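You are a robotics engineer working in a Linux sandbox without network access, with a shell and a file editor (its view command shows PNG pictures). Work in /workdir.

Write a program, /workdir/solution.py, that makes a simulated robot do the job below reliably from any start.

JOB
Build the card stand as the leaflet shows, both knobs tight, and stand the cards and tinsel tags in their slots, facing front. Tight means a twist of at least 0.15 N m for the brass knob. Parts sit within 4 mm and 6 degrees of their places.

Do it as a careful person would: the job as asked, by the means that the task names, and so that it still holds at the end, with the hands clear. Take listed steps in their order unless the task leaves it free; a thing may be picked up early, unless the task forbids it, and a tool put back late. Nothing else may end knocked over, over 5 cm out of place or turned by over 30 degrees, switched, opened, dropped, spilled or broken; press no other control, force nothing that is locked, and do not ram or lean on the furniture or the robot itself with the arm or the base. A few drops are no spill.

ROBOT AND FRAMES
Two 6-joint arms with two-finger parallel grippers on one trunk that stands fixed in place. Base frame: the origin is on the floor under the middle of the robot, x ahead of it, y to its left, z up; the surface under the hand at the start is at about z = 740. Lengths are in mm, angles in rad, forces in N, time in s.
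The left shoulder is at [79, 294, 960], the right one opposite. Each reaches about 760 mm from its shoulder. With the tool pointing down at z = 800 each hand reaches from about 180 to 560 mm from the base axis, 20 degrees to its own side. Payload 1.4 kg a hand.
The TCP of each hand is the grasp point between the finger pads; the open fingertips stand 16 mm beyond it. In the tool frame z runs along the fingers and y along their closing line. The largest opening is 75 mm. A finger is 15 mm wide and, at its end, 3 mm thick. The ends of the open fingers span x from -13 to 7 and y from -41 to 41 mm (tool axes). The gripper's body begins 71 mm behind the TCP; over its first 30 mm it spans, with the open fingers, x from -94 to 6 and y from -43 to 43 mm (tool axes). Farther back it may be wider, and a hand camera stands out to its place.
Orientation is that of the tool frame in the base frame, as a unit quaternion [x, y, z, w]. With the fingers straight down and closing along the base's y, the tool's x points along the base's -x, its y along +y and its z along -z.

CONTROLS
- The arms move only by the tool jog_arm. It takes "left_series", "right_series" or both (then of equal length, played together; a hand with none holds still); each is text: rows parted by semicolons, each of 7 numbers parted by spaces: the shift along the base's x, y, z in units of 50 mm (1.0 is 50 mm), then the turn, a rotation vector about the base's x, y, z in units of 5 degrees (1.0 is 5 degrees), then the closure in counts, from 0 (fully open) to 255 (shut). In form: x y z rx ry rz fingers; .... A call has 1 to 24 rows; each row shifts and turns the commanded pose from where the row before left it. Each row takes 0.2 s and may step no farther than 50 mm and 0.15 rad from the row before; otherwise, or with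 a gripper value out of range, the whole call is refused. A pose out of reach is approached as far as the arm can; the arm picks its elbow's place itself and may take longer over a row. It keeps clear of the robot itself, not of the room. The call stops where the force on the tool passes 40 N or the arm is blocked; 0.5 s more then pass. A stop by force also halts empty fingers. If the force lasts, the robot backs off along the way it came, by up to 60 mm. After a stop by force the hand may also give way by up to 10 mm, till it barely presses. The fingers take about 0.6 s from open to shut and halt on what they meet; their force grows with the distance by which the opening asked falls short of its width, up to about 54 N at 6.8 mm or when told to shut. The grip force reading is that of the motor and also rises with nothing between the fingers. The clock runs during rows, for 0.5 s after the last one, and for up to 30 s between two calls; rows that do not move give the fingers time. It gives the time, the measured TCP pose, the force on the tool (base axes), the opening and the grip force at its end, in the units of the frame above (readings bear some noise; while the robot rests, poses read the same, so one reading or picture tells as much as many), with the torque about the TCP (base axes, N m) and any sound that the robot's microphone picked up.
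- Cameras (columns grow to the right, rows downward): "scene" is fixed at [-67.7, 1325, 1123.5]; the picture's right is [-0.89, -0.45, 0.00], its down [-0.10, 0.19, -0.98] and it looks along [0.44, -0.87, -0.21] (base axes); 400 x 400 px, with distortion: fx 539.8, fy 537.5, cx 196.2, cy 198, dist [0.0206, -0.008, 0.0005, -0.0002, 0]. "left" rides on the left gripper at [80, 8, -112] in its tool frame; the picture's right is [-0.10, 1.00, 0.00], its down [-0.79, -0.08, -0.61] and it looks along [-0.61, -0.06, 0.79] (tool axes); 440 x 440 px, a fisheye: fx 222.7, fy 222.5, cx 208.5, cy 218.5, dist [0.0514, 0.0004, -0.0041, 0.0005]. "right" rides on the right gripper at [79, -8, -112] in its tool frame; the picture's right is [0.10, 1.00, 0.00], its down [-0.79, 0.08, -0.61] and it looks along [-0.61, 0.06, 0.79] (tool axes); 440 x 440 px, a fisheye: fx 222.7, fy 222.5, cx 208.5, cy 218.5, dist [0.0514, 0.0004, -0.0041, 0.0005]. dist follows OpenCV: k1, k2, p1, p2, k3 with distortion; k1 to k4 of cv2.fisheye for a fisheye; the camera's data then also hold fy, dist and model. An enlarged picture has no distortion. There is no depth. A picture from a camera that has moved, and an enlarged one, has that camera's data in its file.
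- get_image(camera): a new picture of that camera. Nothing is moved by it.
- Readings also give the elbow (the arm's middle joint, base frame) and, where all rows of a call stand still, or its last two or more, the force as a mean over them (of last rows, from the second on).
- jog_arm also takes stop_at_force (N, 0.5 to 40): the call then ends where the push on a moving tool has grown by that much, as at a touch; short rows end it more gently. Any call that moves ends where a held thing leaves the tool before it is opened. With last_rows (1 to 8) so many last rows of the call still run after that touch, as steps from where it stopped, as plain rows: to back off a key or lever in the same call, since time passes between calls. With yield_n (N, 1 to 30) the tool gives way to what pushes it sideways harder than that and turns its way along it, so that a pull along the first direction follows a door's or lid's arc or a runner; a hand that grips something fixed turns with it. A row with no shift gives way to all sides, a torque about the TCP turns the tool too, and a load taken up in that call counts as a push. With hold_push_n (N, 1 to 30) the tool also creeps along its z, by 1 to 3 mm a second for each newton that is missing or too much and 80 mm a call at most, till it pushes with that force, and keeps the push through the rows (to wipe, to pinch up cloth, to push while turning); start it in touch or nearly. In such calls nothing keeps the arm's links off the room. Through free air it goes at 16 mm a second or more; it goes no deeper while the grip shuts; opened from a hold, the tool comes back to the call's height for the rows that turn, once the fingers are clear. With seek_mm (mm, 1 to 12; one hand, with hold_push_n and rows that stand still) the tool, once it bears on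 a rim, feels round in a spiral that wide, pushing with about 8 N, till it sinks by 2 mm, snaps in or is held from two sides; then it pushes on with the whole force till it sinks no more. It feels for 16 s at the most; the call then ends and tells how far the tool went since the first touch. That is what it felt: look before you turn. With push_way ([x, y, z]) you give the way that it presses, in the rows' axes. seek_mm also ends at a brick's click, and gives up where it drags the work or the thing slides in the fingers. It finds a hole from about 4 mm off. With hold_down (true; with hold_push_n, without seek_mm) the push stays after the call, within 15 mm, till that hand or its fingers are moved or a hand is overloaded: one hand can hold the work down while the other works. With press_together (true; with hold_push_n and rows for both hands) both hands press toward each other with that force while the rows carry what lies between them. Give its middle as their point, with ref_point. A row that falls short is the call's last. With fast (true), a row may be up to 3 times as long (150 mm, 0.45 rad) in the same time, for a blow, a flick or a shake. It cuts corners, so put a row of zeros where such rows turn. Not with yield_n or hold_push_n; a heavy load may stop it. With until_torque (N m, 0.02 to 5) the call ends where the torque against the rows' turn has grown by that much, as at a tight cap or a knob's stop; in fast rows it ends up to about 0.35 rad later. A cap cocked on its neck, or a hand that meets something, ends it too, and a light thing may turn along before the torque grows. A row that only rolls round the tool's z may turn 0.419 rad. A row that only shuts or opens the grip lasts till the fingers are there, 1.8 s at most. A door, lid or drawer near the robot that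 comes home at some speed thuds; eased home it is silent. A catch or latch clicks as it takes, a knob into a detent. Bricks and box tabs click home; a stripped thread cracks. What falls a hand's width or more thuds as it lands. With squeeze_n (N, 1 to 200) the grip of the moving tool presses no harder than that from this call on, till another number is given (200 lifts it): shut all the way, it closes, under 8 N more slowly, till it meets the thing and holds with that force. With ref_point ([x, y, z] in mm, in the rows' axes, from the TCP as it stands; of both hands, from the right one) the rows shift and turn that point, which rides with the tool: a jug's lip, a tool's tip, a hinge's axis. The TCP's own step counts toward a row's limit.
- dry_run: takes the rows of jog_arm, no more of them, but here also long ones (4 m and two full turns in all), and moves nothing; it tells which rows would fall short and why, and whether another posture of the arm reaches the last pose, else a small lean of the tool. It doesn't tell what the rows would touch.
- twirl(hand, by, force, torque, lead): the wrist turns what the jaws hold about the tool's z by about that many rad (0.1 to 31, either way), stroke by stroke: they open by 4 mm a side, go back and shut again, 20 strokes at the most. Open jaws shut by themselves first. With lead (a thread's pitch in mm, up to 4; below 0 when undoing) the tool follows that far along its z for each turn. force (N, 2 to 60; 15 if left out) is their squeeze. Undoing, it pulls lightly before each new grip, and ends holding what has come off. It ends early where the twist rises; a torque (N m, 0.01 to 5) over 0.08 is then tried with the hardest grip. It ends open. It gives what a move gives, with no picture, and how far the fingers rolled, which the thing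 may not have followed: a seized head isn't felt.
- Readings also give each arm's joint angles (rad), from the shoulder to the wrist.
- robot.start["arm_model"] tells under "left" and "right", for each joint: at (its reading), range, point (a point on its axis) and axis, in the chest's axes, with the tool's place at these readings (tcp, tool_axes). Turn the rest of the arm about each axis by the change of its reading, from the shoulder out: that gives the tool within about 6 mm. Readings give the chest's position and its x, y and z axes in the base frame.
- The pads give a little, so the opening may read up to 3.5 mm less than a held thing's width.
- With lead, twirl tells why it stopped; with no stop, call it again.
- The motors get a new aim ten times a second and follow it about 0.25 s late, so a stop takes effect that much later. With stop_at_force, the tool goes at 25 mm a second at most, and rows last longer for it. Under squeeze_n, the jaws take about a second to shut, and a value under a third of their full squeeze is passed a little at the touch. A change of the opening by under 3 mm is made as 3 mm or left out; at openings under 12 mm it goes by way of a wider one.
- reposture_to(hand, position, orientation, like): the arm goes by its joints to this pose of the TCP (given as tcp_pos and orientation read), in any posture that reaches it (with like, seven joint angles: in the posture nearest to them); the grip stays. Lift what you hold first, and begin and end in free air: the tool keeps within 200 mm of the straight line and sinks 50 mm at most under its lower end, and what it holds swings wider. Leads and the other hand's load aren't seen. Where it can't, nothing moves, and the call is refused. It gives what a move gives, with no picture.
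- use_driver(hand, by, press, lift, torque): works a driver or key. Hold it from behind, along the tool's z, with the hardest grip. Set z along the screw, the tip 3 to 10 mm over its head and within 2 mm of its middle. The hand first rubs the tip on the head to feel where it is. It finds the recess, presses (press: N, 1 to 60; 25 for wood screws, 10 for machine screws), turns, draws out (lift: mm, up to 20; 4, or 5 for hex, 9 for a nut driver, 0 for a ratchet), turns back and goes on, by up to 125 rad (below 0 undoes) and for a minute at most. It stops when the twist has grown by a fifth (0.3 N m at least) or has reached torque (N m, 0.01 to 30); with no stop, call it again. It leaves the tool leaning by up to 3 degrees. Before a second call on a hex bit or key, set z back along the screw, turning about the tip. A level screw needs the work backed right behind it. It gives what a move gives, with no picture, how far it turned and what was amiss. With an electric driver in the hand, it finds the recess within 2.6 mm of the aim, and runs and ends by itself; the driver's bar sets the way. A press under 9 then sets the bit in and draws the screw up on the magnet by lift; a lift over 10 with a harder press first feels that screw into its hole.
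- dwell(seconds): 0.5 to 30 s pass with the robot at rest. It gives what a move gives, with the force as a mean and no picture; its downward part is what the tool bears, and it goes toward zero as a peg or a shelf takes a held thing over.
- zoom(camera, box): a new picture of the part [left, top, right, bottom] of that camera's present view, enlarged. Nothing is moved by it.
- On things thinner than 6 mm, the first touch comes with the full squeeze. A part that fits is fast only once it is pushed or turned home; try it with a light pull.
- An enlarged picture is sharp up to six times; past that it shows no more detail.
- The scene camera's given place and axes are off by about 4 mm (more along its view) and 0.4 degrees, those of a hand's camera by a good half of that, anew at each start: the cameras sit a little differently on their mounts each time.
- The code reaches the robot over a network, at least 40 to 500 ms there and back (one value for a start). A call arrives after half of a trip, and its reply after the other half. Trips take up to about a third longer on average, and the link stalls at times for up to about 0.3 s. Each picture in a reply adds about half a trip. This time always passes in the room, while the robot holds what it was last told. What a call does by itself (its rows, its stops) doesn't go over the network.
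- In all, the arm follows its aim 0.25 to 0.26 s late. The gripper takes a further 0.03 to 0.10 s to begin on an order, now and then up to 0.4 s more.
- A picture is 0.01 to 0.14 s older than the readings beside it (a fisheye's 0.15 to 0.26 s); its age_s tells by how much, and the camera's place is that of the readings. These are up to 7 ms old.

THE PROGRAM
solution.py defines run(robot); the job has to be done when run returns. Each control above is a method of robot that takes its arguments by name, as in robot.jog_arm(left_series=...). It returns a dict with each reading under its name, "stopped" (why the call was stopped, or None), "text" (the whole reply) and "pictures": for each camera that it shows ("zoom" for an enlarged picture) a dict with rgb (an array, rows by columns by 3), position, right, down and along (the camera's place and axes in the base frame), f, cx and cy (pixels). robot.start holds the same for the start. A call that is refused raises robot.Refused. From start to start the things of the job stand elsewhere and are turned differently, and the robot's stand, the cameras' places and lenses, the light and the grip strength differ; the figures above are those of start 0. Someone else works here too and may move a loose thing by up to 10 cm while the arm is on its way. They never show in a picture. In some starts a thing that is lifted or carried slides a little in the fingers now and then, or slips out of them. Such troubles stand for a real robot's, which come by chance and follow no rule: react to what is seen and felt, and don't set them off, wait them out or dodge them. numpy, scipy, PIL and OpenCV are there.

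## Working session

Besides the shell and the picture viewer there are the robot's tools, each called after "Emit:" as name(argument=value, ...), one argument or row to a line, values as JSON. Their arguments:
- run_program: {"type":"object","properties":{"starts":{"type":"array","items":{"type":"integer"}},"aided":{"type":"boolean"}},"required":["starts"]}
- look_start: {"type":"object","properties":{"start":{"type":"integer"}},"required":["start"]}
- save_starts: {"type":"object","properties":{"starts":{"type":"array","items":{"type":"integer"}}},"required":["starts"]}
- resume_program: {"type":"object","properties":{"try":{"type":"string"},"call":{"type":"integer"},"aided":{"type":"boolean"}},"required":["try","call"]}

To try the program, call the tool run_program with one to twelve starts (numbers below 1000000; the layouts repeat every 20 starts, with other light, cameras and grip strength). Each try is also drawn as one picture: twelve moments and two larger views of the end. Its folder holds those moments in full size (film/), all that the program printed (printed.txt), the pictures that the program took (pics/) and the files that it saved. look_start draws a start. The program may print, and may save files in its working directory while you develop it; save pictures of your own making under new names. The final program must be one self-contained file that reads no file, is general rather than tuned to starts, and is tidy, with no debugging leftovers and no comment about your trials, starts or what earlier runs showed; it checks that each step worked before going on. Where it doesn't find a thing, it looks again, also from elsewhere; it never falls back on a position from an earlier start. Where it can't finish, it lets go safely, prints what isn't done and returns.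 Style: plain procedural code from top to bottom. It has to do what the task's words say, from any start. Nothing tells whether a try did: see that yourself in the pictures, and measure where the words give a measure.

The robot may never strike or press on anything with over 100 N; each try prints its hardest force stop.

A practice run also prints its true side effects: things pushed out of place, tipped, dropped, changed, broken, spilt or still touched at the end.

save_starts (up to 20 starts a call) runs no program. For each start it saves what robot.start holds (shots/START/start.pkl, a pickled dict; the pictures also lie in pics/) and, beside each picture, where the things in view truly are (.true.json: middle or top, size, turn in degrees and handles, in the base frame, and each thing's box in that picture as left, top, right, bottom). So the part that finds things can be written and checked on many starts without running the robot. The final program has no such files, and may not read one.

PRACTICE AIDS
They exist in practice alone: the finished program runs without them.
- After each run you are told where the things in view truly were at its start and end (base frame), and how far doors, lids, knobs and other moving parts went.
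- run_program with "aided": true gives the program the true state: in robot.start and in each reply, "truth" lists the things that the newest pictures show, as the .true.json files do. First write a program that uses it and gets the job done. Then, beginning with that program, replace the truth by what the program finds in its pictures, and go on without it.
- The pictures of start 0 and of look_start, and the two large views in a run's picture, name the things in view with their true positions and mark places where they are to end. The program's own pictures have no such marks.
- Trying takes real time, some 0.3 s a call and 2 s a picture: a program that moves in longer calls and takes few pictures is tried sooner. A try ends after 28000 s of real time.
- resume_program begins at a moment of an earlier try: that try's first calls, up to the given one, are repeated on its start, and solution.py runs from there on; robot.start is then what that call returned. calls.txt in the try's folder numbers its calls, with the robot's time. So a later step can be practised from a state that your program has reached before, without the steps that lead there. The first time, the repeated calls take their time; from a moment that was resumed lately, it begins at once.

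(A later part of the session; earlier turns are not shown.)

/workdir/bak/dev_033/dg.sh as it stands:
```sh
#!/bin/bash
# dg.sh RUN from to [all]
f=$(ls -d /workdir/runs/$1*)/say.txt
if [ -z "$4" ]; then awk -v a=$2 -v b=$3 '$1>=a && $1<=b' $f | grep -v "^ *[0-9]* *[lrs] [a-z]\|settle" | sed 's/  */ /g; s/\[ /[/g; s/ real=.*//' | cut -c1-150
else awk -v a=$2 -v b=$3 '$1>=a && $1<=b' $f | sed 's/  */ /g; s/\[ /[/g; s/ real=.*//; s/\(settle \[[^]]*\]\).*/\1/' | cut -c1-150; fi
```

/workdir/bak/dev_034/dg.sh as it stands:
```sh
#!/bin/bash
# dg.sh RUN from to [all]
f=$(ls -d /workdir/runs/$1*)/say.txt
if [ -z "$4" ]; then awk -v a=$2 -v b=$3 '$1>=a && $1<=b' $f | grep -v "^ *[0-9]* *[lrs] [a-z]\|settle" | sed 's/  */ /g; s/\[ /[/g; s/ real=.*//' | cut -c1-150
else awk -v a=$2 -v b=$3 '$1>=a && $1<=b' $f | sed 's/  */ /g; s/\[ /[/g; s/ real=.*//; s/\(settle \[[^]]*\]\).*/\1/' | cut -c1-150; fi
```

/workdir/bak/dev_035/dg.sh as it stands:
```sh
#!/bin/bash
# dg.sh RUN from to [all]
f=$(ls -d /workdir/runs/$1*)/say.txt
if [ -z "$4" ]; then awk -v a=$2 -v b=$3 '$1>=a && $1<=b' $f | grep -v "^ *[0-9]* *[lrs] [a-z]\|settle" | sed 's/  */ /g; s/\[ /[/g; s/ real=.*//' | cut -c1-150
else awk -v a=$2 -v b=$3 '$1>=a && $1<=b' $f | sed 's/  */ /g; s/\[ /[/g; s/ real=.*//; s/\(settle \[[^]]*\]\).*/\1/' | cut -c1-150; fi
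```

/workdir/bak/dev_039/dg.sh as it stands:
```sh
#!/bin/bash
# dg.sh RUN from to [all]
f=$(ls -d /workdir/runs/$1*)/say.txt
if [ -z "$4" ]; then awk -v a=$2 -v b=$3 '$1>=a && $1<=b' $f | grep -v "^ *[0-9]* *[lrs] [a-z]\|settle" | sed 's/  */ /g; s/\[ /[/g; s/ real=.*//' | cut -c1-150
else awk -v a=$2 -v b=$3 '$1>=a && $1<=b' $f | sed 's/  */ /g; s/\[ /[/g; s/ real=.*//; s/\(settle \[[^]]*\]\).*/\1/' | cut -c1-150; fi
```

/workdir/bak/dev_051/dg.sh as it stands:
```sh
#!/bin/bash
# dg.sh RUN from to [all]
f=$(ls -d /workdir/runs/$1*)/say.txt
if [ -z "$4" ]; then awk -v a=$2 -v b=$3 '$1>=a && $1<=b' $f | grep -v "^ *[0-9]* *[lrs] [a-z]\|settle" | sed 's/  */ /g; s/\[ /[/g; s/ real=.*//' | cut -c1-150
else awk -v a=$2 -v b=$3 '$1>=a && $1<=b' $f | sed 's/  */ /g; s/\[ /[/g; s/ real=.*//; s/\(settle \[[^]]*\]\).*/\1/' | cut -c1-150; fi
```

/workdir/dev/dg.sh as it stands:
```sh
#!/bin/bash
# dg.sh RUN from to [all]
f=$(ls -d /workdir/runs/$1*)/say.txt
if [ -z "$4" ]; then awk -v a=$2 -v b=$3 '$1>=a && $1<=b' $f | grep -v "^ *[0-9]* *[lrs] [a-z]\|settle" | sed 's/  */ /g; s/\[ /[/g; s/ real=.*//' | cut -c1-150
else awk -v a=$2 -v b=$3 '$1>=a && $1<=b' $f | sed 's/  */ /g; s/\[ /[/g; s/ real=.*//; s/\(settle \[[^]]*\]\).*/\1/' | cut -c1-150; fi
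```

Emit:
run_program(
  starts=[144,145,146,147,148,149,150,151,152,153,154,155],
)

```text
start 144: the program ran to its end; ended at 274 s after 112 calls; force stops 0; side effects: none; picture: runs/059_start144/film.png
truly, at the start (base frame, mm): stand base middle [547.0, 47.0, 768.0], turned -88.0 degrees; stepped side middle [347.0, -341.0, 804.0], turned -89.0 degrees; stepped side middle [427.0, -340.0, 804.0], turned -89.0 degrees; red rail middle [456.0, 350.0, 770.0], turned -3.0 degrees; green rail middle [462.0, 454.0, 770.0], turned -3.0 degrees; blue rail middle [453.0, 298.0, 770.0], turned -3.0 degrees; post middle [353.0, 119.0, 753.0], turned 87.0 degrees; post middle [397.0, 117.0, 753.0], turned 87.0 degrees; top bar middle [459.0, 402.0, 767.0], turned -3.0 degrees; tinsel tag middle [364.0, -218.0, 795.0], turned -89.0 degrees; tinsel tag middle [407.0, -217.0, 795.0], turned -89.0 degrees; tinsel tag middle [493.0, -215.0, 795.0], turned -89.0 degrees; tinsel tag middle [579.0, -213.0, 795.0], turned -89.0 degrees; tinsel tag middle [321.0, -219.0, 795.0], turned -89.0 degrees; tinsel tag middle [450.0, -216.0, 795.0], turned -89.0 degrees; tinsel tag middle [536.0, -214.0, 795.0], turned -89.0 degrees
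truly, at the end (base frame, mm): stand base middle [557.0, 37.0, 768.0], turned -83.0 degrees; stepped side middle [457.0, -67.0, 763.0], turned -69.0 degrees; stepped side middle [427.0, -340.0, 804.0], turned -89.0 degrees; red rail middle [456.0, 350.0, 770.0], turned -3.0 degrees; green rail middle [462.0, 454.0, 770.0], turned -3.0 degrees; blue rail middle [453.0, 298.0, 770.0], turned -3.0 degrees; post middle [326.0, 120.0, 753.0], turned 100.0 degrees; post middle [370.0, 118.0, 753.0], turned 100.0 degrees; top bar middle [459.0, 402.0, 767.0], turned -3.0 degrees; tinsel tag middle [364.0, -218.0, 795.0], turned -89.0 degrees; tinsel tag middle [407.0, -217.0, 795.0], turned -89.0 degrees; tinsel tag middle [493.0, -215.0, 795.0], turned -89.0 degrees; tinsel tag middle [579.0, -213.0, 795.0], turned -89.0 degrees; tinsel tag middle [321.0, -219.0, 795.0], turned -89.0 degrees; tinsel tag middle [450.0, -216.0, 795.0], turned -89.0 degrees; tinsel tag middle [536.0, -214.0, 795.0], turned -89.0 degrees
side 0: the place for the side 0 is not seen
side 0: no free way for the left arm
side 0: no free way for the left arm
side 0: no free way for the left arm
side 0: no free way for the left arm
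side 0: no free way for the left arm
side 0: no free way for the left arm
side 0: no free way for the left arm
side 0: no free way for the left arm
side 0: no free way for the left arm
Not done: side 0, side 1, red rail, green rail, blue rail, post 0, post 1, bar, knob 0, knob 1, winter card, navy card, yellow card, tag 0, tag 3, tag 5, tag 1, tag 2, tag 4, tag 6

start 145: the program ran to its end; ended at 2479 s after 1061 calls; force stops 1, the hardest at 40 N; side effects: none; picture: runs/059_start145/film.png
truly, at the start (base frame, mm): stand base middle [424.0, 97.0, 768.0], turned -89.0 degrees; stepped side middle [232.0, -286.0, 804.0], turned -91.0 degrees; stepped side middle [312.0, -288.0, 804.0], turned -91.0 degrees; red rail middle [364.0, 405.0, 770.0], turned 2.0 degrees; green rail middle [360.0, 508.0, 770.0], turned 2.0 degrees; blue rail middle [366.0, 353.0, 770.0], turned 2.0 degrees; post middle [233.0, 131.0, 753.0], turned 84.0 degrees; post middle [277.0, 126.0, 753.0], turned 84.0 degrees; top bar middle [362.0, 457.0, 767.0], turned 2.0 degrees; tinsel tag middle [254.0, -164.0, 795.0], turned -91.0 degrees; tinsel tag middle [297.0, -164.0, 795.0], turned -91.0 degrees; tinsel tag middle [383.0, -166.0, 795.0], turned -91.0 degrees; tinsel tag middle [469.0, -167.0, 795.0], turned -91.0 degrees; tinsel tag middle [211.0, -163.0, 795.0], turned -91.0 degrees; tinsel tag middle [340.0, -165.0, 795.0], turned -91.0 degrees; tinsel tag middle [426.0, -167.0, 795.0], turned -91.0 degrees
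truly, at the end (base frame, mm): stand base middle [427.0, 96.0, 768.0], turned -88.0 degrees; stepped side middle [404.0, 213.0, 806.0], turned 3.0 degrees; stepped side middle [414.0, -23.0, 806.0], turned 3.0 degrees; red rail middle [369.0, 93.0, 787.0], turned -88.0 degrees; green rail middle [409.0, 94.0, 825.0], turned -87.0 degrees; blue rail middle [449.0, 97.0, 863.0], turned -88.0 degrees; post middle [486.0, 246.0, 865.0], turned -86.0 degrees; post middle [499.0, -49.0, 865.0], turned 2.0 degrees; top bar middle [493.0, 99.0, 946.0], turned -88.0 degrees; tinsel tag middle [358.0, 211.0, 835.0], turned -88.0 degrees; tinsel tag middle [361.0, 132.0, 835.0], turned -88.0 degrees; tinsel tag middle [364.0, 54.0, 835.0], turned -88.0 degrees; tinsel tag middle [368.0, -26.0, 835.0], turned -88.0 degrees; tinsel tag middle [399.0, 173.0, 873.0], turned -87.0 degrees; tinsel tag middle [403.0, 95.0, 873.0], turned -87.0 degrees; tinsel tag middle [406.0, 15.0, 873.0], turned -87.0 degrees
side 0: a pose is out of reach
knob 1: the knob 1 is not on its stud
knob 1: the knob 1 is not on its stud
knob 1: the knob 1 is not on its stud
knob 1: the knob 1 is not on its stud
knob 1: the knob 1 is not on its stud
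The stand is built and all cards and tags are in.

start 146: the program ran to its end; ended at 2759 s after 1275 calls; force stops 0; side effects: none; picture: runs/059_start146/film.png
truly, at the start (base frame, mm): stand base middle [545.0, 36.0, 768.0], turned -86.0 degrees; stepped side middle [325.0, -337.0, 804.0], turned -92.0 degrees; stepped side middle [405.0, -340.0, 804.0], turned -92.0 degrees; red rail middle [482.0, 346.0, 770.0], turned 10.0 degrees; green rail middle [489.0, 468.0, 770.0], turned -160.0 degrees; blue rail middle [491.0, 294.0, 770.0], turned 10.0 degrees; post middle [330.0, 113.0, 753.0], turned 78.0 degrees; post middle [373.0, 104.0, 753.0], turned 78.0 degrees; top bar middle [472.0, 397.0, 767.0], turned 10.0 degrees; tinsel tag middle [350.0, -215.0, 795.0], turned -92.0 degrees; tinsel tag middle [393.0, -216.0, 795.0], turned -92.0 degrees; tinsel tag middle [479.0, -219.0, 795.0], turned -92.0 degrees; tinsel tag middle [565.0, -222.0, 795.0], turned -92.0 degrees; tinsel tag middle [307.0, -213.0, 795.0], turned -92.0 degrees; tinsel tag middle [436.0, -218.0, 795.0], turned -92.0 degrees; tinsel tag middle [522.0, -221.0, 795.0], turned -92.0 degrees
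truly, at the end (base frame, mm): stand base middle [480.0, 38.0, 768.0], turned -90.0 degrees; stepped side middle [463.0, 156.0, 806.0], turned 0.0 degrees; stepped side middle [463.0, -80.0, 806.0], turned 0.0 degrees; red rail middle [423.0, 38.0, 787.0], turned -90.0 degrees; green rail middle [463.0, 38.0, 825.0], turned 90.0 degrees; blue rail middle [503.0, 38.0, 863.0], turned -90.0 degrees; post middle [546.0, 186.0, 865.0], turned -91.0 degrees; post middle [546.0, -110.0, 865.0], turned -2.0 degrees; top bar middle [547.0, 37.0, 946.0], turned -90.0 degrees; tinsel tag middle [416.0, 156.0, 835.0], turned -90.0 degrees; tinsel tag middle [416.0, 78.0, 835.0], turned -90.0 degrees; tinsel tag middle [416.0, -1.0, 835.0], turned -90.0 degrees; tinsel tag middle [417.0, -81.0, 835.0], turned -90.0 degrees; tinsel tag middle [461.0, 118.0, 874.0], turned -90.0 degrees; tinsel tag middle [461.0, 39.0, 874.0], turned -90.0 degrees; tinsel tag middle [456.0, -41.0, 873.0], turned -90.0 degrees
winter card: the winter card does not go in
winter card: the winter card does not go in
winter card: the winter card does not go in
The stand is built and all cards and tags are in.

start 147: the program ran to its end; ended at 2557 s after 1042 calls; force stops 0; side effects: none; picture: runs/059_start147/film.png
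truly, at the start (base frame, mm): stand base middle [507.0, 15.0, 768.0], turned -98.0 degrees; stepped side middle [356.0, -386.0, 804.0], turned -91.0 degrees; stepped side middle [436.0, -388.0, 804.0], turned -91.0 degrees; red rail middle [461.0, 298.0, 770.0], turned -1.0 degrees; green rail middle [428.0, 415.0, 770.0], turned 2.0 degrees; blue rail middle [460.0, 246.0, 770.0], turned -1.0 degrees; post middle [305.0, 30.0, 753.0], turned 91.0 degrees; post middle [349.0, 31.0, 753.0], turned 91.0 degrees; top bar middle [462.0, 350.0, 767.0], turned -1.0 degrees; tinsel tag middle [378.0, -264.0, 795.0], turned -91.0 degrees; tinsel tag middle [421.0, -264.0, 795.0], turned -91.0 degrees; tinsel tag middle [507.0, -265.0, 795.0], turned -91.0 degrees; tinsel tag middle [593.0, -267.0, 795.0], turned -91.0 degrees; tinsel tag middle [335.0, -263.0, 795.0], turned -91.0 degrees; tinsel tag middle [464.0, -265.0, 795.0], turned -91.0 degrees; tinsel tag middle [550.0, -266.0, 795.0], turned -91.0 degrees
truly, at the end (base frame, mm): stand base middle [471.0, 16.0, 768.0], turned -92.0 degrees; stepped side middle [456.0, 135.0, 806.0], turned -1.0 degrees; stepped side middle [450.0, -101.0, 806.0], turned -1.0 degrees; red rail middle [413.0, 18.0, 787.0], turned -91.0 degrees; green rail middle [453.0, 16.0, 825.0], turned -92.0 degrees; blue rail middle [493.0, 16.0, 863.0], turned -91.0 degrees; post middle [541.0, 162.0, 865.0], turned -92.0 degrees; post middle [533.0, -134.0, 865.0], turned -4.0 degrees; top bar middle [537.0, 13.0, 946.0], turned -91.0 degrees; tinsel tag middle [409.0, 136.0, 835.0], turned -91.0 degrees; tinsel tag middle [408.0, 58.0, 835.0], turned -91.0 degrees; tinsel tag middle [406.0, -20.0, 835.0], turned -91.0 degrees;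 tinsel tag middle [404.0, -100.0, 835.0], turned -91.0 degrees; tinsel tag middle [449.0, 95.0, 873.0], turned -92.0 degrees; tinsel tag middle [447.0, 17.0, 873.0], turned -92.0 degrees; tinsel tag middle [444.0, -63.0, 873.0], turned -92.0 degrees
red rail: the red rail is not where it was
knob 0: stopped in row 5 (left hand): the held thing left the tool; the commanded pose is now the measured one
rack: the rack does not slide
The stand is built and all cards and tags are in.

start 148: the program ran to its end; ended at 2387 s after 1109 calls; force stops 0; side effects: none; picture: runs/059_start148/film.png
truly, at the start (base frame, mm): stand base middle [506.0, 44.0, 768.0], turned -97.0 degrees; stepped side middle [354.0, -331.0, 804.0], turned -92.0 degrees; stepped side middle [434.0, -333.0, 804.0], turned -92.0 degrees; red rail middle [460.0, 349.0, 770.0], turned -5.0 degrees; green rail middle [504.0, 513.0, 751.0], turned 169.0 degrees; blue rail middle [455.0, 297.0, 770.0], turned -5.0 degrees; post middle [304.0, 104.0, 753.0], turned 85.0 degrees; post middle [347.0, 101.0, 753.0], turned 85.0 degrees; top bar middle [464.0, 400.0, 767.0], turned -5.0 degrees; tinsel tag middle [378.0, -208.0, 795.0], turned -92.0 degrees; tinsel tag middle [421.0, -209.0, 795.0], turned -92.0 degrees; tinsel tag middle [506.0, -212.0, 795.0], turned -92.0 degrees; tinsel tag middle [592.0, -214.0, 795.0], turned -92.0 degrees; tinsel tag middle [335.0, -207.0, 795.0], turned -92.0 degrees; tinsel tag middle [464.0, -211.0, 795.0], turned -92.0 degrees; tinsel tag middle [549.0, -213.0, 795.0], turned -92.0 degrees
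truly, at the end (base frame, mm): stand base middle [476.0, 43.0, 768.0], turned -90.0 degrees; stepped side middle [458.0, 161.0, 806.0], turned 0.0 degrees; stepped side middle [457.0, -75.0, 806.0], turned 0.0 degrees; red rail middle [417.0, 44.0, 787.0], turned -90.0 degrees; green rail middle [458.0, 42.0, 825.0], turned 90.0 degrees; blue rail middle [498.0, 43.0, 863.0], turned -90.0 degrees; post middle [541.0, 191.0, 865.0], turned -91.0 degrees; post middle [542.0, -105.0, 865.0], turned -2.0 degrees; top bar middle [542.0, 42.0, 946.0], turned -90.0 degrees; tinsel tag middle [411.0, 161.0, 835.0], turned -90.0 degrees; tinsel tag middle [411.0, 83.0, 835.0], turned -90.0 degrees; tinsel tag middle [411.0, 3.0, 835.0], turned -90.0 degrees; tinsel tag middle [411.0, -75.0, 835.0], turned -90.0 degrees; tinsel tag middle [452.0, 122.0, 873.0], turned -90.0 degrees; tinsel tag middle [456.0, 42.0, 874.0], turned -90.0 degrees; tinsel tag middle [451.0, -37.0, 873.0], turned -90.0 degrees
green rail: the green rail does not sit right
The stand is built and all cards and tags are in.

start 149: the program ran to its end; ended at 2503 s after 1095 calls; force stops 0; side effects: none; picture: runs/059_start149/film.png
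truly, at the start (base frame, mm): stand base middle [436.0, 119.0, 768.0], turned -86.0 degrees; stepped side middle [243.0, -280.0, 804.0], turned -90.0 degrees; stepped side middle [323.0, -280.0, 804.0], turned -90.0 degrees; red rail middle [378.0, 399.0, 770.0], turned 0.0 degrees; green rail middle [393.0, 564.0, 753.0], turned 1.0 degrees; blue rail middle [378.0, 347.0, 770.0], turned 0.0 degrees; post middle [209.0, 163.0, 753.0], turned 88.0 degrees; post middle [253.0, 161.0, 753.0], turned 88.0 degrees; top bar middle [378.0, 451.0, 767.0], turned 0.0 degrees; tinsel tag middle [264.0, -157.0, 795.0], turned -90.0 degrees; tinsel tag middle [306.0, -157.0, 795.0], turned -90.0 degrees; tinsel tag middle [392.0, -157.0, 795.0], turned -90.0 degrees; tinsel tag middle [478.0, -157.0, 795.0], turned -90.0 degrees; tinsel tag middle [220.0, -157.0, 795.0], turned -90.0 degrees; tinsel tag middle [350.0, -157.0, 795.0], turned -90.0 degrees; tinsel tag middle [435.0, -157.0, 795.0], turned -90.0 degrees
truly, at the end (base frame, mm): stand base middle [435.0, 119.0, 768.0], turned -86.0 degrees; stepped side middle [409.0, 235.0, 806.0], turned 5.0 degrees; stepped side middle [427.0, 0.0, 806.0], turned 5.0 degrees; red rail middle [378.0, 114.0, 787.0], turned -86.0 degrees; green rail middle [418.0, 117.0, 825.0], turned -86.0 degrees; blue rail middle [458.0, 121.0, 863.0], turned -86.0 degrees; post middle [490.0, 272.0, 865.0], turned 93.0 degrees; post middle [513.0, -23.0, 865.0], turned -86.0 degrees; top bar middle [502.0, 124.0, 946.0], turned -85.0 degrees; tinsel tag middle [362.0, 232.0, 835.0], turned -86.0 degrees; tinsel tag middle [369.0, 153.0, 835.0], turned -86.0 degrees; tinsel tag middle [375.0, 75.0, 835.0], turned -86.0 degrees; tinsel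 tag middle [381.0, -4.0, 835.0], turned -86.0 degrees; tinsel tag middle [405.0, 195.0, 873.0], turned -86.0 degrees; tinsel tag middle [411.0, 118.0, 873.0], turned -86.0 degrees; tinsel tag middle [418.0, 39.0, 873.0], turned -86.0 degrees
yellow card: a pose is out of reach
yellow card: a pose is out of reach
tag 5: the tag 5 does not go in
The stand is built and all cards and tags are in.

start 150: the program ran to its end; ended at 2321 s after 1094 calls; force stops 0; side effects: none; picture: runs/059_start150/film.png
truly, at the start (base frame, mm): stand base middle [532.0, -3.0, 768.0], turned -81.0 degrees; stepped side middle [322.0, -385.0, 804.0], turned -92.0 degrees; stepped side middle [402.0, -387.0, 804.0], turned -92.0 degrees; red rail middle [467.0, 304.0, 770.0], turned 10.0 degrees; green rail middle [464.0, 449.0, 764.0], turned 20.0 degrees; blue rail middle [476.0, 253.0, 770.0], turned 10.0 degrees; post middle [314.0, 48.0, 753.0], turned 98.0 degrees; post middle [357.0, 55.0, 753.0], turned 98.0 degrees; top bar middle [458.0, 355.0, 767.0], turned 10.0 degrees; tinsel tag middle [347.0, -263.0, 795.0], turned -92.0 degrees; tinsel tag middle [389.0, -264.0, 795.0], turned -92.0 degrees; tinsel tag middle [475.0, -267.0, 795.0], turned -92.0 degrees; tinsel tag middle [561.0, -270.0, 795.0], turned -92.0 degrees; tinsel tag middle [304.0, -261.0, 795.0], turned -92.0 degrees; tinsel tag middle [433.0, -265.0, 795.0], turned -92.0 degrees; tinsel tag middle [518.0, -268.0, 795.0], turned -92.0 degrees
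truly, at the end (base frame, mm): stand base middle [483.0, -4.0, 768.0], turned -91.0 degrees; stepped side middle [466.0, 114.0, 806.0], turned 0.0 degrees; stepped side middle [463.0, -122.0, 806.0], turned 0.0 degrees; red rail middle [425.0, -4.0, 787.0], turned -91.0 degrees; green rail middle [465.0, -4.0, 825.0], turned -90.0 degrees; blue rail middle [505.0, -4.0, 863.0], turned -90.0 degrees; post middle [551.0, 144.0, 865.0], turned -91.0 degrees; post middle [547.0, -153.0, 865.0], turned -3.0 degrees; top bar middle [549.0, -5.0, 946.0], turned -91.0 degrees; tinsel tag middle [420.0, 115.0, 835.0], turned -91.0 degrees; tinsel tag middle [419.0, 36.0, 835.0], turned -91.0 degrees; tinsel tag middle [418.0, -43.0, 835.0], turned -91.0 degrees; tinsel tag middle [417.0, -122.0, 835.0], turned -91.0 degrees; tinsel tag middle [459.0, 75.0, 873.0], turned -90.0 degrees; tinsel tag middle [459.0, -3.0, 873.0], turned -90.0 degrees; tinsel tag middle [458.0, -83.0, 873.0], turned -90.0 degrees
green rail: a pose is out of reach
tag 6: the place for the tag 6 is not seen
The stand is built and all cards and tags are in.

start 151: the program ran to its end; ended at 2669 s after 1122 calls; force stops 0; side effects: none; picture: runs/059_start151/film.png
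truly, at the start (base frame, mm): stand base middle [539.0, 119.0, 768.0], turned -100.0 degrees; stepped side middle [349.0, -282.0, 804.0], turned -92.0 degrees; stepped side middle [429.0, -284.0, 804.0], turned -92.0 degrees; red rail middle [478.0, 399.0, 770.0], turned 0.0 degrees; green rail middle [444.0, 518.0, 770.0], turned 173.0 degrees; blue rail middle [478.0, 347.0, 770.0], turned 0.0 degrees; post middle [308.0, 139.0, 753.0], turned 99.0 degrees; post middle [352.0, 145.0, 753.0], turned 99.0 degrees; top bar middle [478.0, 451.0, 767.0], turned 0.0 degrees; tinsel tag middle [373.0, -159.0, 795.0], turned -92.0 degrees; tinsel tag middle [416.0, -161.0, 795.0], turned -92.0 degrees; tinsel tag middle [502.0, -163.0, 795.0], turned -92.0 degrees; tinsel tag middle [588.0, -165.0, 795.0], turned -92.0 degrees; tinsel tag middle [330.0, -158.0, 795.0], turned -92.0 degrees; tinsel tag middle [459.0, -162.0, 795.0], turned -92.0 degrees; tinsel tag middle [545.0, -164.0, 795.0], turned -92.0 degrees
truly, at the end (base frame, mm): stand base middle [483.0, 120.0, 768.0], turned -91.0 degrees; stepped side middle [467.0, 238.0, 806.0], turned -1.0 degrees; stepped side middle [464.0, 2.0, 806.0], turned -1.0 degrees; red rail middle [425.0, 120.0, 787.0], turned -91.0 degrees; green rail middle [465.0, 119.0, 825.0], turned 89.0 degrees; blue rail middle [505.0, 120.0, 863.0], turned -91.0 degrees; post middle [551.0, 267.0, 865.0], turned -92.0 degrees; post middle [548.0, -29.0, 865.0], turned -2.0 degrees; top bar middle [549.0, 118.0, 946.0], turned 89.0 degrees; tinsel tag middle [420.0, 238.0, 835.0], turned -91.0 degrees; tinsel tag middle [419.0, 160.0, 835.0], turned -91.0 degrees; tinsel tag middle [418.0, 80.0, 835.0], turned -91.0 degrees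; tinsel tag middle [417.0, 1.0, 835.0], turned -91.0 degrees; tinsel tag middle [465.0, 198.0, 874.0], turned -91.0 degrees; tinsel tag middle [464.0, 120.0, 874.0], turned -91.0 degrees; tinsel tag middle [463.0, 40.0, 874.0], turned -91.0 degrees
The stand is built and all cards and tags are in.

start 152: the program ran to its end; ended at 743 s after 345 calls; force stops 0; side effects: none; picture: runs/059_start152/film.png
truly, at the start (base frame, mm): stand base middle [484.0, 24.0, 768.0], turned -87.0 degrees; stepped side middle [304.0, -377.0, 804.0], turned -92.0 degrees; stepped side middle [384.0, -380.0, 804.0], turned -92.0 degrees; red rail middle [428.0, 299.0, 770.0], turned 0.0 degrees; green rail middle [462.0, 474.0, 763.0], turned -147.0 degrees; blue rail middle [428.0, 247.0, 770.0], turned 0.0 degrees; post middle [287.0, 50.0, 753.0], turned 78.0 degrees; post middle [330.0, 41.0, 753.0], turned 78.0 degrees; top bar middle [428.0, 351.0, 767.0], turned 0.0 degrees; tinsel tag middle [328.0, -255.0, 795.0], turned -92.0 degrees; tinsel tag middle [371.0, -256.0, 795.0], turned -92.0 degrees; tinsel tag middle [457.0, -259.0, 795.0], turned -92.0 degrees; tinsel tag middle [543.0, -262.0, 795.0], turned -92.0 degrees; tinsel tag middle [285.0, -253.0, 795.0], turned -92.0 degrees; tinsel tag middle [414.0, -258.0, 795.0], turned -92.0 degrees; tinsel tag middle [500.0, -260.0, 795.0], turned -92.0 degrees
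truly, at the end (base frame, mm): stand base middle [474.0, 22.0, 768.0], turned -88.0 degrees; stepped side middle [453.0, 138.0, 806.0], turned 1.0 degrees; stepped side middle [460.0, -97.0, 806.0], turned 1.0 degrees; red rail middle [500.0, 171.0, 805.0], turned -37.0 degrees; green rail middle [462.0, 474.0, 763.0], turned -147.0 degrees; blue rail middle [428.0, 247.0, 770.0], turned 0.0 degrees; post middle [287.0, 50.0, 753.0], turned 78.0 degrees; post middle [330.0, 41.0, 753.0], turned 78.0 degrees; top bar middle [428.0, 351.0, 767.0], turned 0.0 degrees; tinsel tag middle [328.0, -255.0, 795.0], turned -92.0 degrees; tinsel tag middle [371.0, -256.0, 795.0], turned -92.0 degrees; tinsel tag middle [457.0, -259.0, 795.0], turned -92.0 degrees; tinsel tag middle [543.0, -262.0, 795.0], turned -92.0 degrees; tinsel tag middle [285.0, -253.0, 795.0], turned -92.0 degrees; tinsel tag middle [414.0, -258.0, 795.0], turned -92.0 degrees; tinsel tag middle [500.0, -260.0, 795.0], turned -92.0 degrees
side 0: the left hand does not get to its grip
red rail: stopped in row 7 (left hand): the held thing left the tool; the commanded pose is now the measured one
red rail: cannot find the red rail
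red rail: cannot find the red rail
red rail: cannot find the red rail
red rail: cannot find the red rail
red rail: cannot find the red rail
red rail: cannot find the red rail
red rail: cannot find the red rail
red rail: cannot find the red rail
red rail: cannot find the red rail
Not done: red rail, green rail, blue rail, post 0, post 1, bar, knob 0, knob 1, winter card, navy card, yellow card, tag 0, tag 3, tag 5, tag 1, tag 2, tag 4, tag 6

start 153: the program ran to its end; ended at 2397 s after 1090 calls; force stops 0; side effects: none; picture: runs/059_start153/film.png
truly, at the start (base frame, mm): stand base middle [428.0, 97.0, 768.0], turned -92.0 degrees; stepped side middle [250.0, -283.0, 804.0], turned -93.0 degrees; stepped side middle [330.0, -287.0, 804.0], turned -93.0 degrees; red rail middle [370.0, 388.0, 770.0], turned -1.0 degrees; green rail middle [387.0, 560.0, 759.0], turned -20.0 degrees; blue rail middle [369.0, 336.0, 770.0], turned -1.0 degrees; post middle [231.0, 151.0, 753.0], turned 86.0 degrees; post middle [275.0, 148.0, 753.0], turned 86.0 degrees; top bar middle [370.0, 440.0, 767.0], turned -1.0 degrees; tinsel tag middle [277.0, -161.0, 795.0], turned -93.0 degrees; tinsel tag middle [320.0, -164.0, 795.0], turned -93.0 degrees; tinsel tag middle [406.0, -168.0, 795.0], turned -93.0 degrees; tinsel tag middle [492.0, -173.0, 795.0], turned -93.0 degrees; tinsel tag middle [234.0, -159.0, 795.0], turned -93.0 degrees; tinsel tag middle [363.0, -166.0, 795.0], turned -93.0 degrees; tinsel tag middle [449.0, -171.0, 795.0], turned -93.0 degrees
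truly, at the end (base frame, mm): stand base middle [428.0, 97.0, 768.0], turned -92.0 degrees; stepped side middle [415.0, 215.0, 806.0], turned -2.0 degrees; stepped side middle [405.0, -21.0, 806.0], turned -2.0 degrees; red rail middle [370.0, 98.0, 787.0], turned -92.0 degrees; green rail middle [410.0, 97.0, 825.0], turned -92.0 degrees; blue rail middle [450.0, 95.0, 863.0], turned 87.0 degrees; post middle [500.0, 241.0, 865.0], turned -94.0 degrees; post middle [488.0, -54.0, 865.0], turned -4.0 degrees; top bar middle [494.0, 93.0, 946.0], turned 87.0 degrees; tinsel tag middle [369.0, 218.0, 835.0], turned -92.0 degrees; tinsel tag middle [368.0, 139.0, 835.0], turned -92.0 degrees; tinsel tag middle [363.0, 60.0, 835.0], turned -92.0 degrees; tinsel tag middle [359.0, -20.0, 835.0], turned -92.0 degrees; tinsel tag middle [407.0, 176.0, 873.0], turned -92.0 degrees; tinsel tag middle [404.0, 97.0, 873.0], turned -92.0 degrees; tinsel tag middle [400.0, 19.0, 873.0], turned -92.0 degrees
bar: stopped in row 5 (left hand): the held thing left the tool; the commanded pose is now the measured one
The stand is built and all cards and tags are in.

start 154: the program ran to its end; ended at 2256 s after 1023 calls; force stops 0; side effects: none; picture: runs/059_start154/film.png
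truly, at the start (base frame, mm): stand base middle [596.0, -41.0, 768.0], turned -93.0 degrees; stepped side middle [393.0, -436.0, 804.0], turned -89.0 degrees; stepped side middle [473.0, -435.0, 804.0], turned -89.0 degrees; red rail middle [539.0, 252.0, 770.0], turned 2.0 degrees; green rail middle [519.0, 386.0, 765.0], turned 21.0 degrees; blue rail middle [541.0, 200.0, 770.0], turned 2.0 degrees; post middle [375.0, 15.0, 753.0], turned 95.0 degrees; post middle [419.0, 19.0, 753.0], turned 95.0 degrees; top bar middle [537.0, 304.0, 767.0], turned 2.0 degrees; tinsel tag middle [412.0, -312.0, 795.0], turned -89.0 degrees; tinsel tag middle [455.0, -312.0, 795.0], turned -89.0 degrees; tinsel tag middle [541.0, -311.0, 795.0], turned -89.0 degrees; tinsel tag middle [626.0, -310.0, 795.0], turned -89.0 degrees; tinsel tag middle [369.0, -313.0, 795.0], turned -89.0 degrees; tinsel tag middle [498.0, -312.0, 795.0], turned -89.0 degrees; tinsel tag middle [584.0, -311.0, 795.0], turned -89.0 degrees
truly, at the end (base frame, mm): stand base middle [511.0, -38.0, 768.0], turned -87.0 degrees; stepped side middle [485.0, 79.0, 806.0], turned 4.0 degrees; stepped side middle [500.0, -157.0, 806.0], turned 4.0 degrees; red rail middle [452.0, -42.0, 787.0], turned -86.0 degrees; green rail middle [493.0, -39.0, 825.0], turned -86.0 degrees; blue rail middle [532.0, -36.0, 863.0], turned -86.0 degrees; post middle [568.0, 114.0, 865.0], turned 2.0 degrees; post middle [585.0, -182.0, 865.0], turned -179.0 degrees; top bar middle [577.0, -35.0, 946.0], turned -87.0 degrees; tinsel tag middle [439.0, 76.0, 835.0], turned -86.0 degrees; tinsel tag middle [444.0, -3.0, 835.0], turned -86.0 degrees; tinsel tag middle [449.0, -82.0, 835.0], turned -86.0 degrees;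 tinsel tag middle [458.0, -160.0, 836.0], turned -86.0 degrees; tinsel tag middle [481.0, 39.0, 873.0], turned -86.0 degrees; tinsel tag middle [486.0, -39.0, 873.0], turned -86.0 degrees; tinsel tag middle [491.0, -119.0, 873.0], turned -86.0 degrees
The stand is built and all cards and tags are in.

start 155: the program ran to its end; ended at 2301 s after 1025 calls; force stops 0; side effects: none; picture: runs/059_start155/film.png
truly, at the start (base frame, mm): stand base middle [546.0, 135.0, 768.0], turned -84.0 degrees; stepped side middle [350.0, -232.0, 804.0], turned -92.0 degrees; stepped side middle [430.0, -235.0, 804.0], turned -92.0 degrees; red rail middle [478.0, 449.0, 770.0], turned 0.0 degrees; green rail middle [523.0, 642.0, 753.0], turned 10.0 degrees; blue rail middle [478.0, 397.0, 770.0], turned 0.0 degrees; post middle [343.0, 216.0, 753.0], turned 85.0 degrees; post middle [387.0, 212.0, 753.0], turned 85.0 degrees; top bar middle [478.0, 501.0, 767.0], turned 0.0 degrees; tinsel tag middle [375.0, -110.0, 795.0], turned -92.0 degrees; tinsel tag middle [418.0, -112.0, 795.0], turned -92.0 degrees; tinsel tag middle [504.0, -115.0, 795.0], turned -92.0 degrees; tinsel tag middle [590.0, -118.0, 795.0], turned -92.0 degrees; tinsel tag middle [332.0, -108.0, 795.0], turned -92.0 degrees; tinsel tag middle [461.0, -113.0, 795.0], turned -92.0 degrees; tinsel tag middle [547.0, -117.0, 795.0], turned -92.0 degrees
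truly, at the end (base frame, mm): stand base middle [478.0, 132.0, 768.0], turned -89.0 degrees; stepped side middle [459.0, 250.0, 806.0], turned 1.0 degrees; stepped side middle [461.0, 14.0, 806.0], turned 1.0 degrees; red rail middle [420.0, 131.0, 787.0], turned -89.0 degrees; green rail middle [460.0, 132.0, 825.0], turned -90.0 degrees; blue rail middle [500.0, 132.0, 863.0], turned -89.0 degrees; post middle [542.0, 281.0, 865.0], turned 0.0 degrees; post middle [546.0, -15.0, 865.0], turned -91.0 degrees; top bar middle [545.0, 133.0, 946.0], turned 91.0 degrees; tinsel tag middle [413.0, 250.0, 835.0], turned -89.0 degrees; tinsel tag middle [414.0, 171.0, 835.0], turned -89.0 degrees; tinsel tag middle [414.0, 92.0, 835.0], turned -89.0 degrees; tinsel tag middle [415.0, 13.0, 835.0], turned -89.0 degrees; tinsel tag middle [453.0, 211.0, 873.0], turned -90.0 degrees; tinsel tag middle [454.0, 132.0, 873.0], turned -90.0 degrees; tinsel tag middle [455.0, 54.0, 873.0], turned -90.0 degrees
The stand is built and all cards and tags are in.
```

```bash
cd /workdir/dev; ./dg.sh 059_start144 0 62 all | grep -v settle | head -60
```

```text
 4 l base m0.95 w36.1 c0.95 [-1.5 0.3 0.4 | 0.0 -0.1 0.0] 
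 6 r base m0.94 w49.0 c0.93 [-22.7 11.8 -1.2 | 1.0 1.2 2.2] 
 8 r base m0.87 w46.4 c0.94 [-1.5 1.6 0.8 | 0.3 0.0 -0.1] 
 8 r rack m0.85 w234.6 c0.56 [-0.7 -0.1 -1.9 | -0.0 -0.2 0.0] 
 10 r rack m0.91 w217.0 c0.69 [0.7 0.7 1.2 | 0.1 -0.3 -0.3] 
 10 greenness [1. 1. 0. 7.8 0. 6.8 0. ]
 12 r rack m0.87 w273.1 c0.63 [-0.1 -0.2 0.6 | -0.4 0.2 -0.0] 
 12 greenness [7. 0. 0. 7.8 0. 6.8 0. ]
 14 l base m0.84 w60.4 c0.81 [4.8 2.8 1.9 | 0.4 -0.3 0.0] 
 16 r base m0.85 w71.9 c0.82 [2.5 -0.9 0.6 | 0.1 0.0 -0.4] 
 16 slide base [array([476.5, 46.4]), array([492.5, 46.4])]
 18 close look 0.806282967633817 [0.9 2.1 0.2 | -0.0 -0.1 0.1]
 20 close look 0.8255344791880292 [-0.0 -0.4 -0.3 | -0.0 -0.1 -0.1]
 27 short {'left': array([-4. , 1.2, 0. ]), 'right': array([-5.6, -3. , 0. ])} 31.9 [7.0, 1.2, 1.7]
 28 short {'left': array([0.3, 0.9, 0. ]), 'right': array([-0.1, -2.1, 0. ])} 31.9 [4.8, 1.0, -0.2]
 29 short {'left': array([-13.1, -1.1, -0. ]), 'right': array([-12.3, -0. , -0. ])} 31.9 [-3.3, -0.6, 0.0]
 30 short {'left': array([-8.3, -0.4, -0. ]), 'right': array([-8.2, -0.7, -0. ])} 31.9 [-1.7, -0.8, 0.0]
 31 short {'left': array([-4.4, 0. , -0. ]), 'right': array([-4.5, -2.1, -0. ])} 31.9 [-0.1, -0.2, 0.6]
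 37 refind base
 39 r base m0.87 w71.3 c0.79 [-2.8 3.3 1.8 | 0.3 0.1 0.2] 
 39 refind post tray
 41 r base m0.22 w60.6 c0.67 [4.1 0.1 3.5 | -0.0 -0.5 0.4] BAD
 41 r post tray m0.82 w58.6 c0.80 [-28.8 0.2 1.4 | 0.8 0.5 0.8] 
 41 == do_step side 0 t=79
 43 r rack m0.80 w144.8 c0.79 [-2.8 -1.6 1.5 | -0.2 0.5 0.2] 
 43 r side 0 m0.91 w50.3 c0.90 [-0.5 -0.1 0.8 | -0.0 0.3 0.2] 
 43 close_on right side 0 pad [0. -40. 94.] z [0. 0.3 -1. ]
 47 glide [3.3 -1.8 33.8 | -0.7 -0.4 0.2] [-60.6 -62. ] [0.4, -0.1, -1.7]
 47 hand_over right
 50 r side 0 m0.74 w58.6 c0.77 [0.1 0.9 0.4 | 0.0 0.2 0.0] 
 51 l side 0 m0.81 w50.9 c0.92 [-1.6 -4.0 4.6 | -0.6 0.5 -0.1] 
 51 close_on left side 0 pad [0. -8. 56.] z [0. -0.9 -0.5]
 56 == insert left side 0 t=119
 59 l base m0.32 w57.2 c0.71 [1.2 -2.1 1.2 | -0.4 -0.1 -0.1] BAD
 59 l side 0 m0.77 w20.3 c0.64 [-0.8 -1.3 -0.4 | -0.6 -0.1 -0.0] 
 60 r base m0.23 w53.6 c0.62 [1.1 -0.9 -0.6 | 0.0 0.0 -0.1] BAD
 60 r side 0 m0.81 w30.7 c0.50 [1.1 5.2 2.1 | 0.2 -0.3 0.1] 
 60 TROUBLE side 0 the place for the side 0 is not seen
 60 refind base
 62 r base m0.30 w57.4 c0.77 [-6.2 -7.4 -4.3 | -1.1 0.4 1.4] BAD
```

```bash
cd /workdir/dev; ./dg.sh 059_start144 30 112 | cut -c1-260
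```

```text
 30 short {'left': array([-8.3, -0.4, -0. ]), 'right': array([-8.2, -0.7, -0. ])} 31.9 [-1.7, -0.8, 0.0]
 31 short {'left': array([-4.4, 0. , -0. ]), 'right': array([-4.5, -2.1, -0. ])} 31.9 [-0.1, -0.2, 0.6]
 37 refind base
 39 refind post tray
 41 == do_step side 0 t=79
 43 close_on right side 0 pad [0. -40. 94.] z [0. 0.3 -1. ]
 47 glide [3.3 -1.8 33.8 | -0.7 -0.4 0.2] [-60.6 -62. ] [0.4, -0.1, -1.7]
 47 hand_over right
 51 close_on left side 0 pad [0. -8. 56.] z [0. -0.9 -0.5]
 56 == insert left side 0 t=119
 60 TROUBLE side 0 the place for the side 0 is not seen
 60 refind base
 64 == insert left side 0 t=136
 65 TROUBLE side 0 no free way for the left arm
 65 refind base
 69 == insert left side 0 t=150
 70 TROUBLE side 0 no free way for the left arm
 70 refind base
 74 == insert left side 0 t=162
 75 TROUBLE side 0 no free way for the left arm
 75 refind base
 79 == insert left side 0 t=175
 80 TROUBLE side 0 no free way for the left arm
 80 refind base
 84 == insert left side 0 t=189
 85 TROUBLE side 0 no free way for the left arm
 85 refind base
 89 == insert left side 0 t=202
 90 TROUBLE side 0 no free way for the left arm
 90 refind base
 94 == insert left side 0 t=216
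 95 TROUBLE side 0 no free way for the left arm
 95 refind base
 99 == insert left side 0 t=230
 100 TROUBLE side 0 no free way for the left arm
 100 refind base
 104 == insert left side 0 t=243
 105 TROUBLE side 0 no free way for the left arm
 105 set_down left
 112 == end t=274
```

```bash
cd /workdir/dev; ./dg.sh 059_start144 30 70 all | cut -c1-300
```

```text
 30 short {'left': array([-8.3, -0.4, -0. ]), 'right': array([-8.2, -0.7, -0. ])} 31.9 [-1.7, -0.8, 0.0]
 31 short {'left': array([-4.4, 0. , -0. ]), 'right': array([-4.5, -2.1, -0. ])} 31.9 [-0.1, -0.2, 0.6]
 37 refind base
 39 r base m0.87 w71.3 c0.79 [-2.8 3.3 1.8 | 0.3 0.1 0.2] 
 39 refind post tray
 41 r base m0.22 w60.6 c0.67 [4.1 0.1 3.5 | -0.0 -0.5 0.4] BAD
 41 r post tray m0.82 w58.6 c0.80 [-28.8 0.2 1.4 | 0.8 0.5 0.8] 
 41 == do_step side 0 t=79
 43 r rack m0.80 w144.8 c0.79 [-2.8 -1.6 1.5 | -0.2 0.5 0.2] 
 43 r side 0 m0.91 w50.3 c0.90 [-0.5 -0.1 0.8 | -0.0 0.3 0.2] 
 43 close_on right side 0 pad [0. -40. 94.] z [0. 0.3 -1. ]
 44 settle [-1.9 2.8 -2.5 | -0.6 -0.5 0.0]
 45 settle [0.4 -1.1 0.7 | -0.1 0.3 -0.1]
 47 glide [3.3 -1.8 33.8 | -0.7 -0.4 0.2] [-60.6 -62. ] [0.4, -0.1, -1.7]
 47 hand_over right
 50 r side 0 m0.74 w58.6 c0.77 [0.1 0.9 0.4 | 0.0 0.2 0.0] 
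 51 l side 0 m0.81 w50.9 c0.92 [-1.6 -4.0 4.6 | -0.6 0.5 -0.1] 
 51 close_on left side 0 pad [0. -8. 56.] z [0. -0.9 -0.5]
 52 settle [-1.5 4.2 -0.9 | -0.6 -0.3 -0.1]
 53 settle [0.2 -1.0 -1.0 | 0.2 0.2 0.1]
 56 == insert left side 0 t=119
 59 l base m0.32 w57.2 c0.71 [1.2 -2.1 1.2 | -0.4 -0.1 -0.1] BAD
 59 l side 0 m0.77 w20.3 c0.64 [-0.8 -1.3 -0.4 | -0.6 -0.1 -0.0] 
 60 r base m0.23 w53.6 c0.62 [1.1 -0.9 -0.6 | 0.0 0.0 -0.1] BAD
 60 r side 0 m0.81 w30.7 c0.50 [1.1 5.2 2.1 | 0.2 -0.3 0.1] 
 60 TROUBLE side 0 the place for the side 0 is not seen
 60 refind base
 62 r base m0.30 w57.4 c0.77 [-6.2 -7.4 -4.3 | -1.1 0.4 1.4] BAD
 64 r side 0 m0.75 w37.6 c0.44 [-1.0 -1.3 0.1 | 0.2 0.1 0.1] 
 64 == insert left side 0 t=136
 65 TROUBLE side 0 no free way for the left arm
 65 refind base
 67 r base m0.91 w72.9 c0.85 [-1.5 3.3 -0.4 | 0.1 0.2 0.3] 
 69 r side 0 m0.83 w39.6 c0.42 [0.3 0.3 1.0 | -0.2 0.0 -0.1] 
 69 == insert left side 0 t=150
 70 TROUBLE side 0 no free way for the left arm
 70 refind base
```

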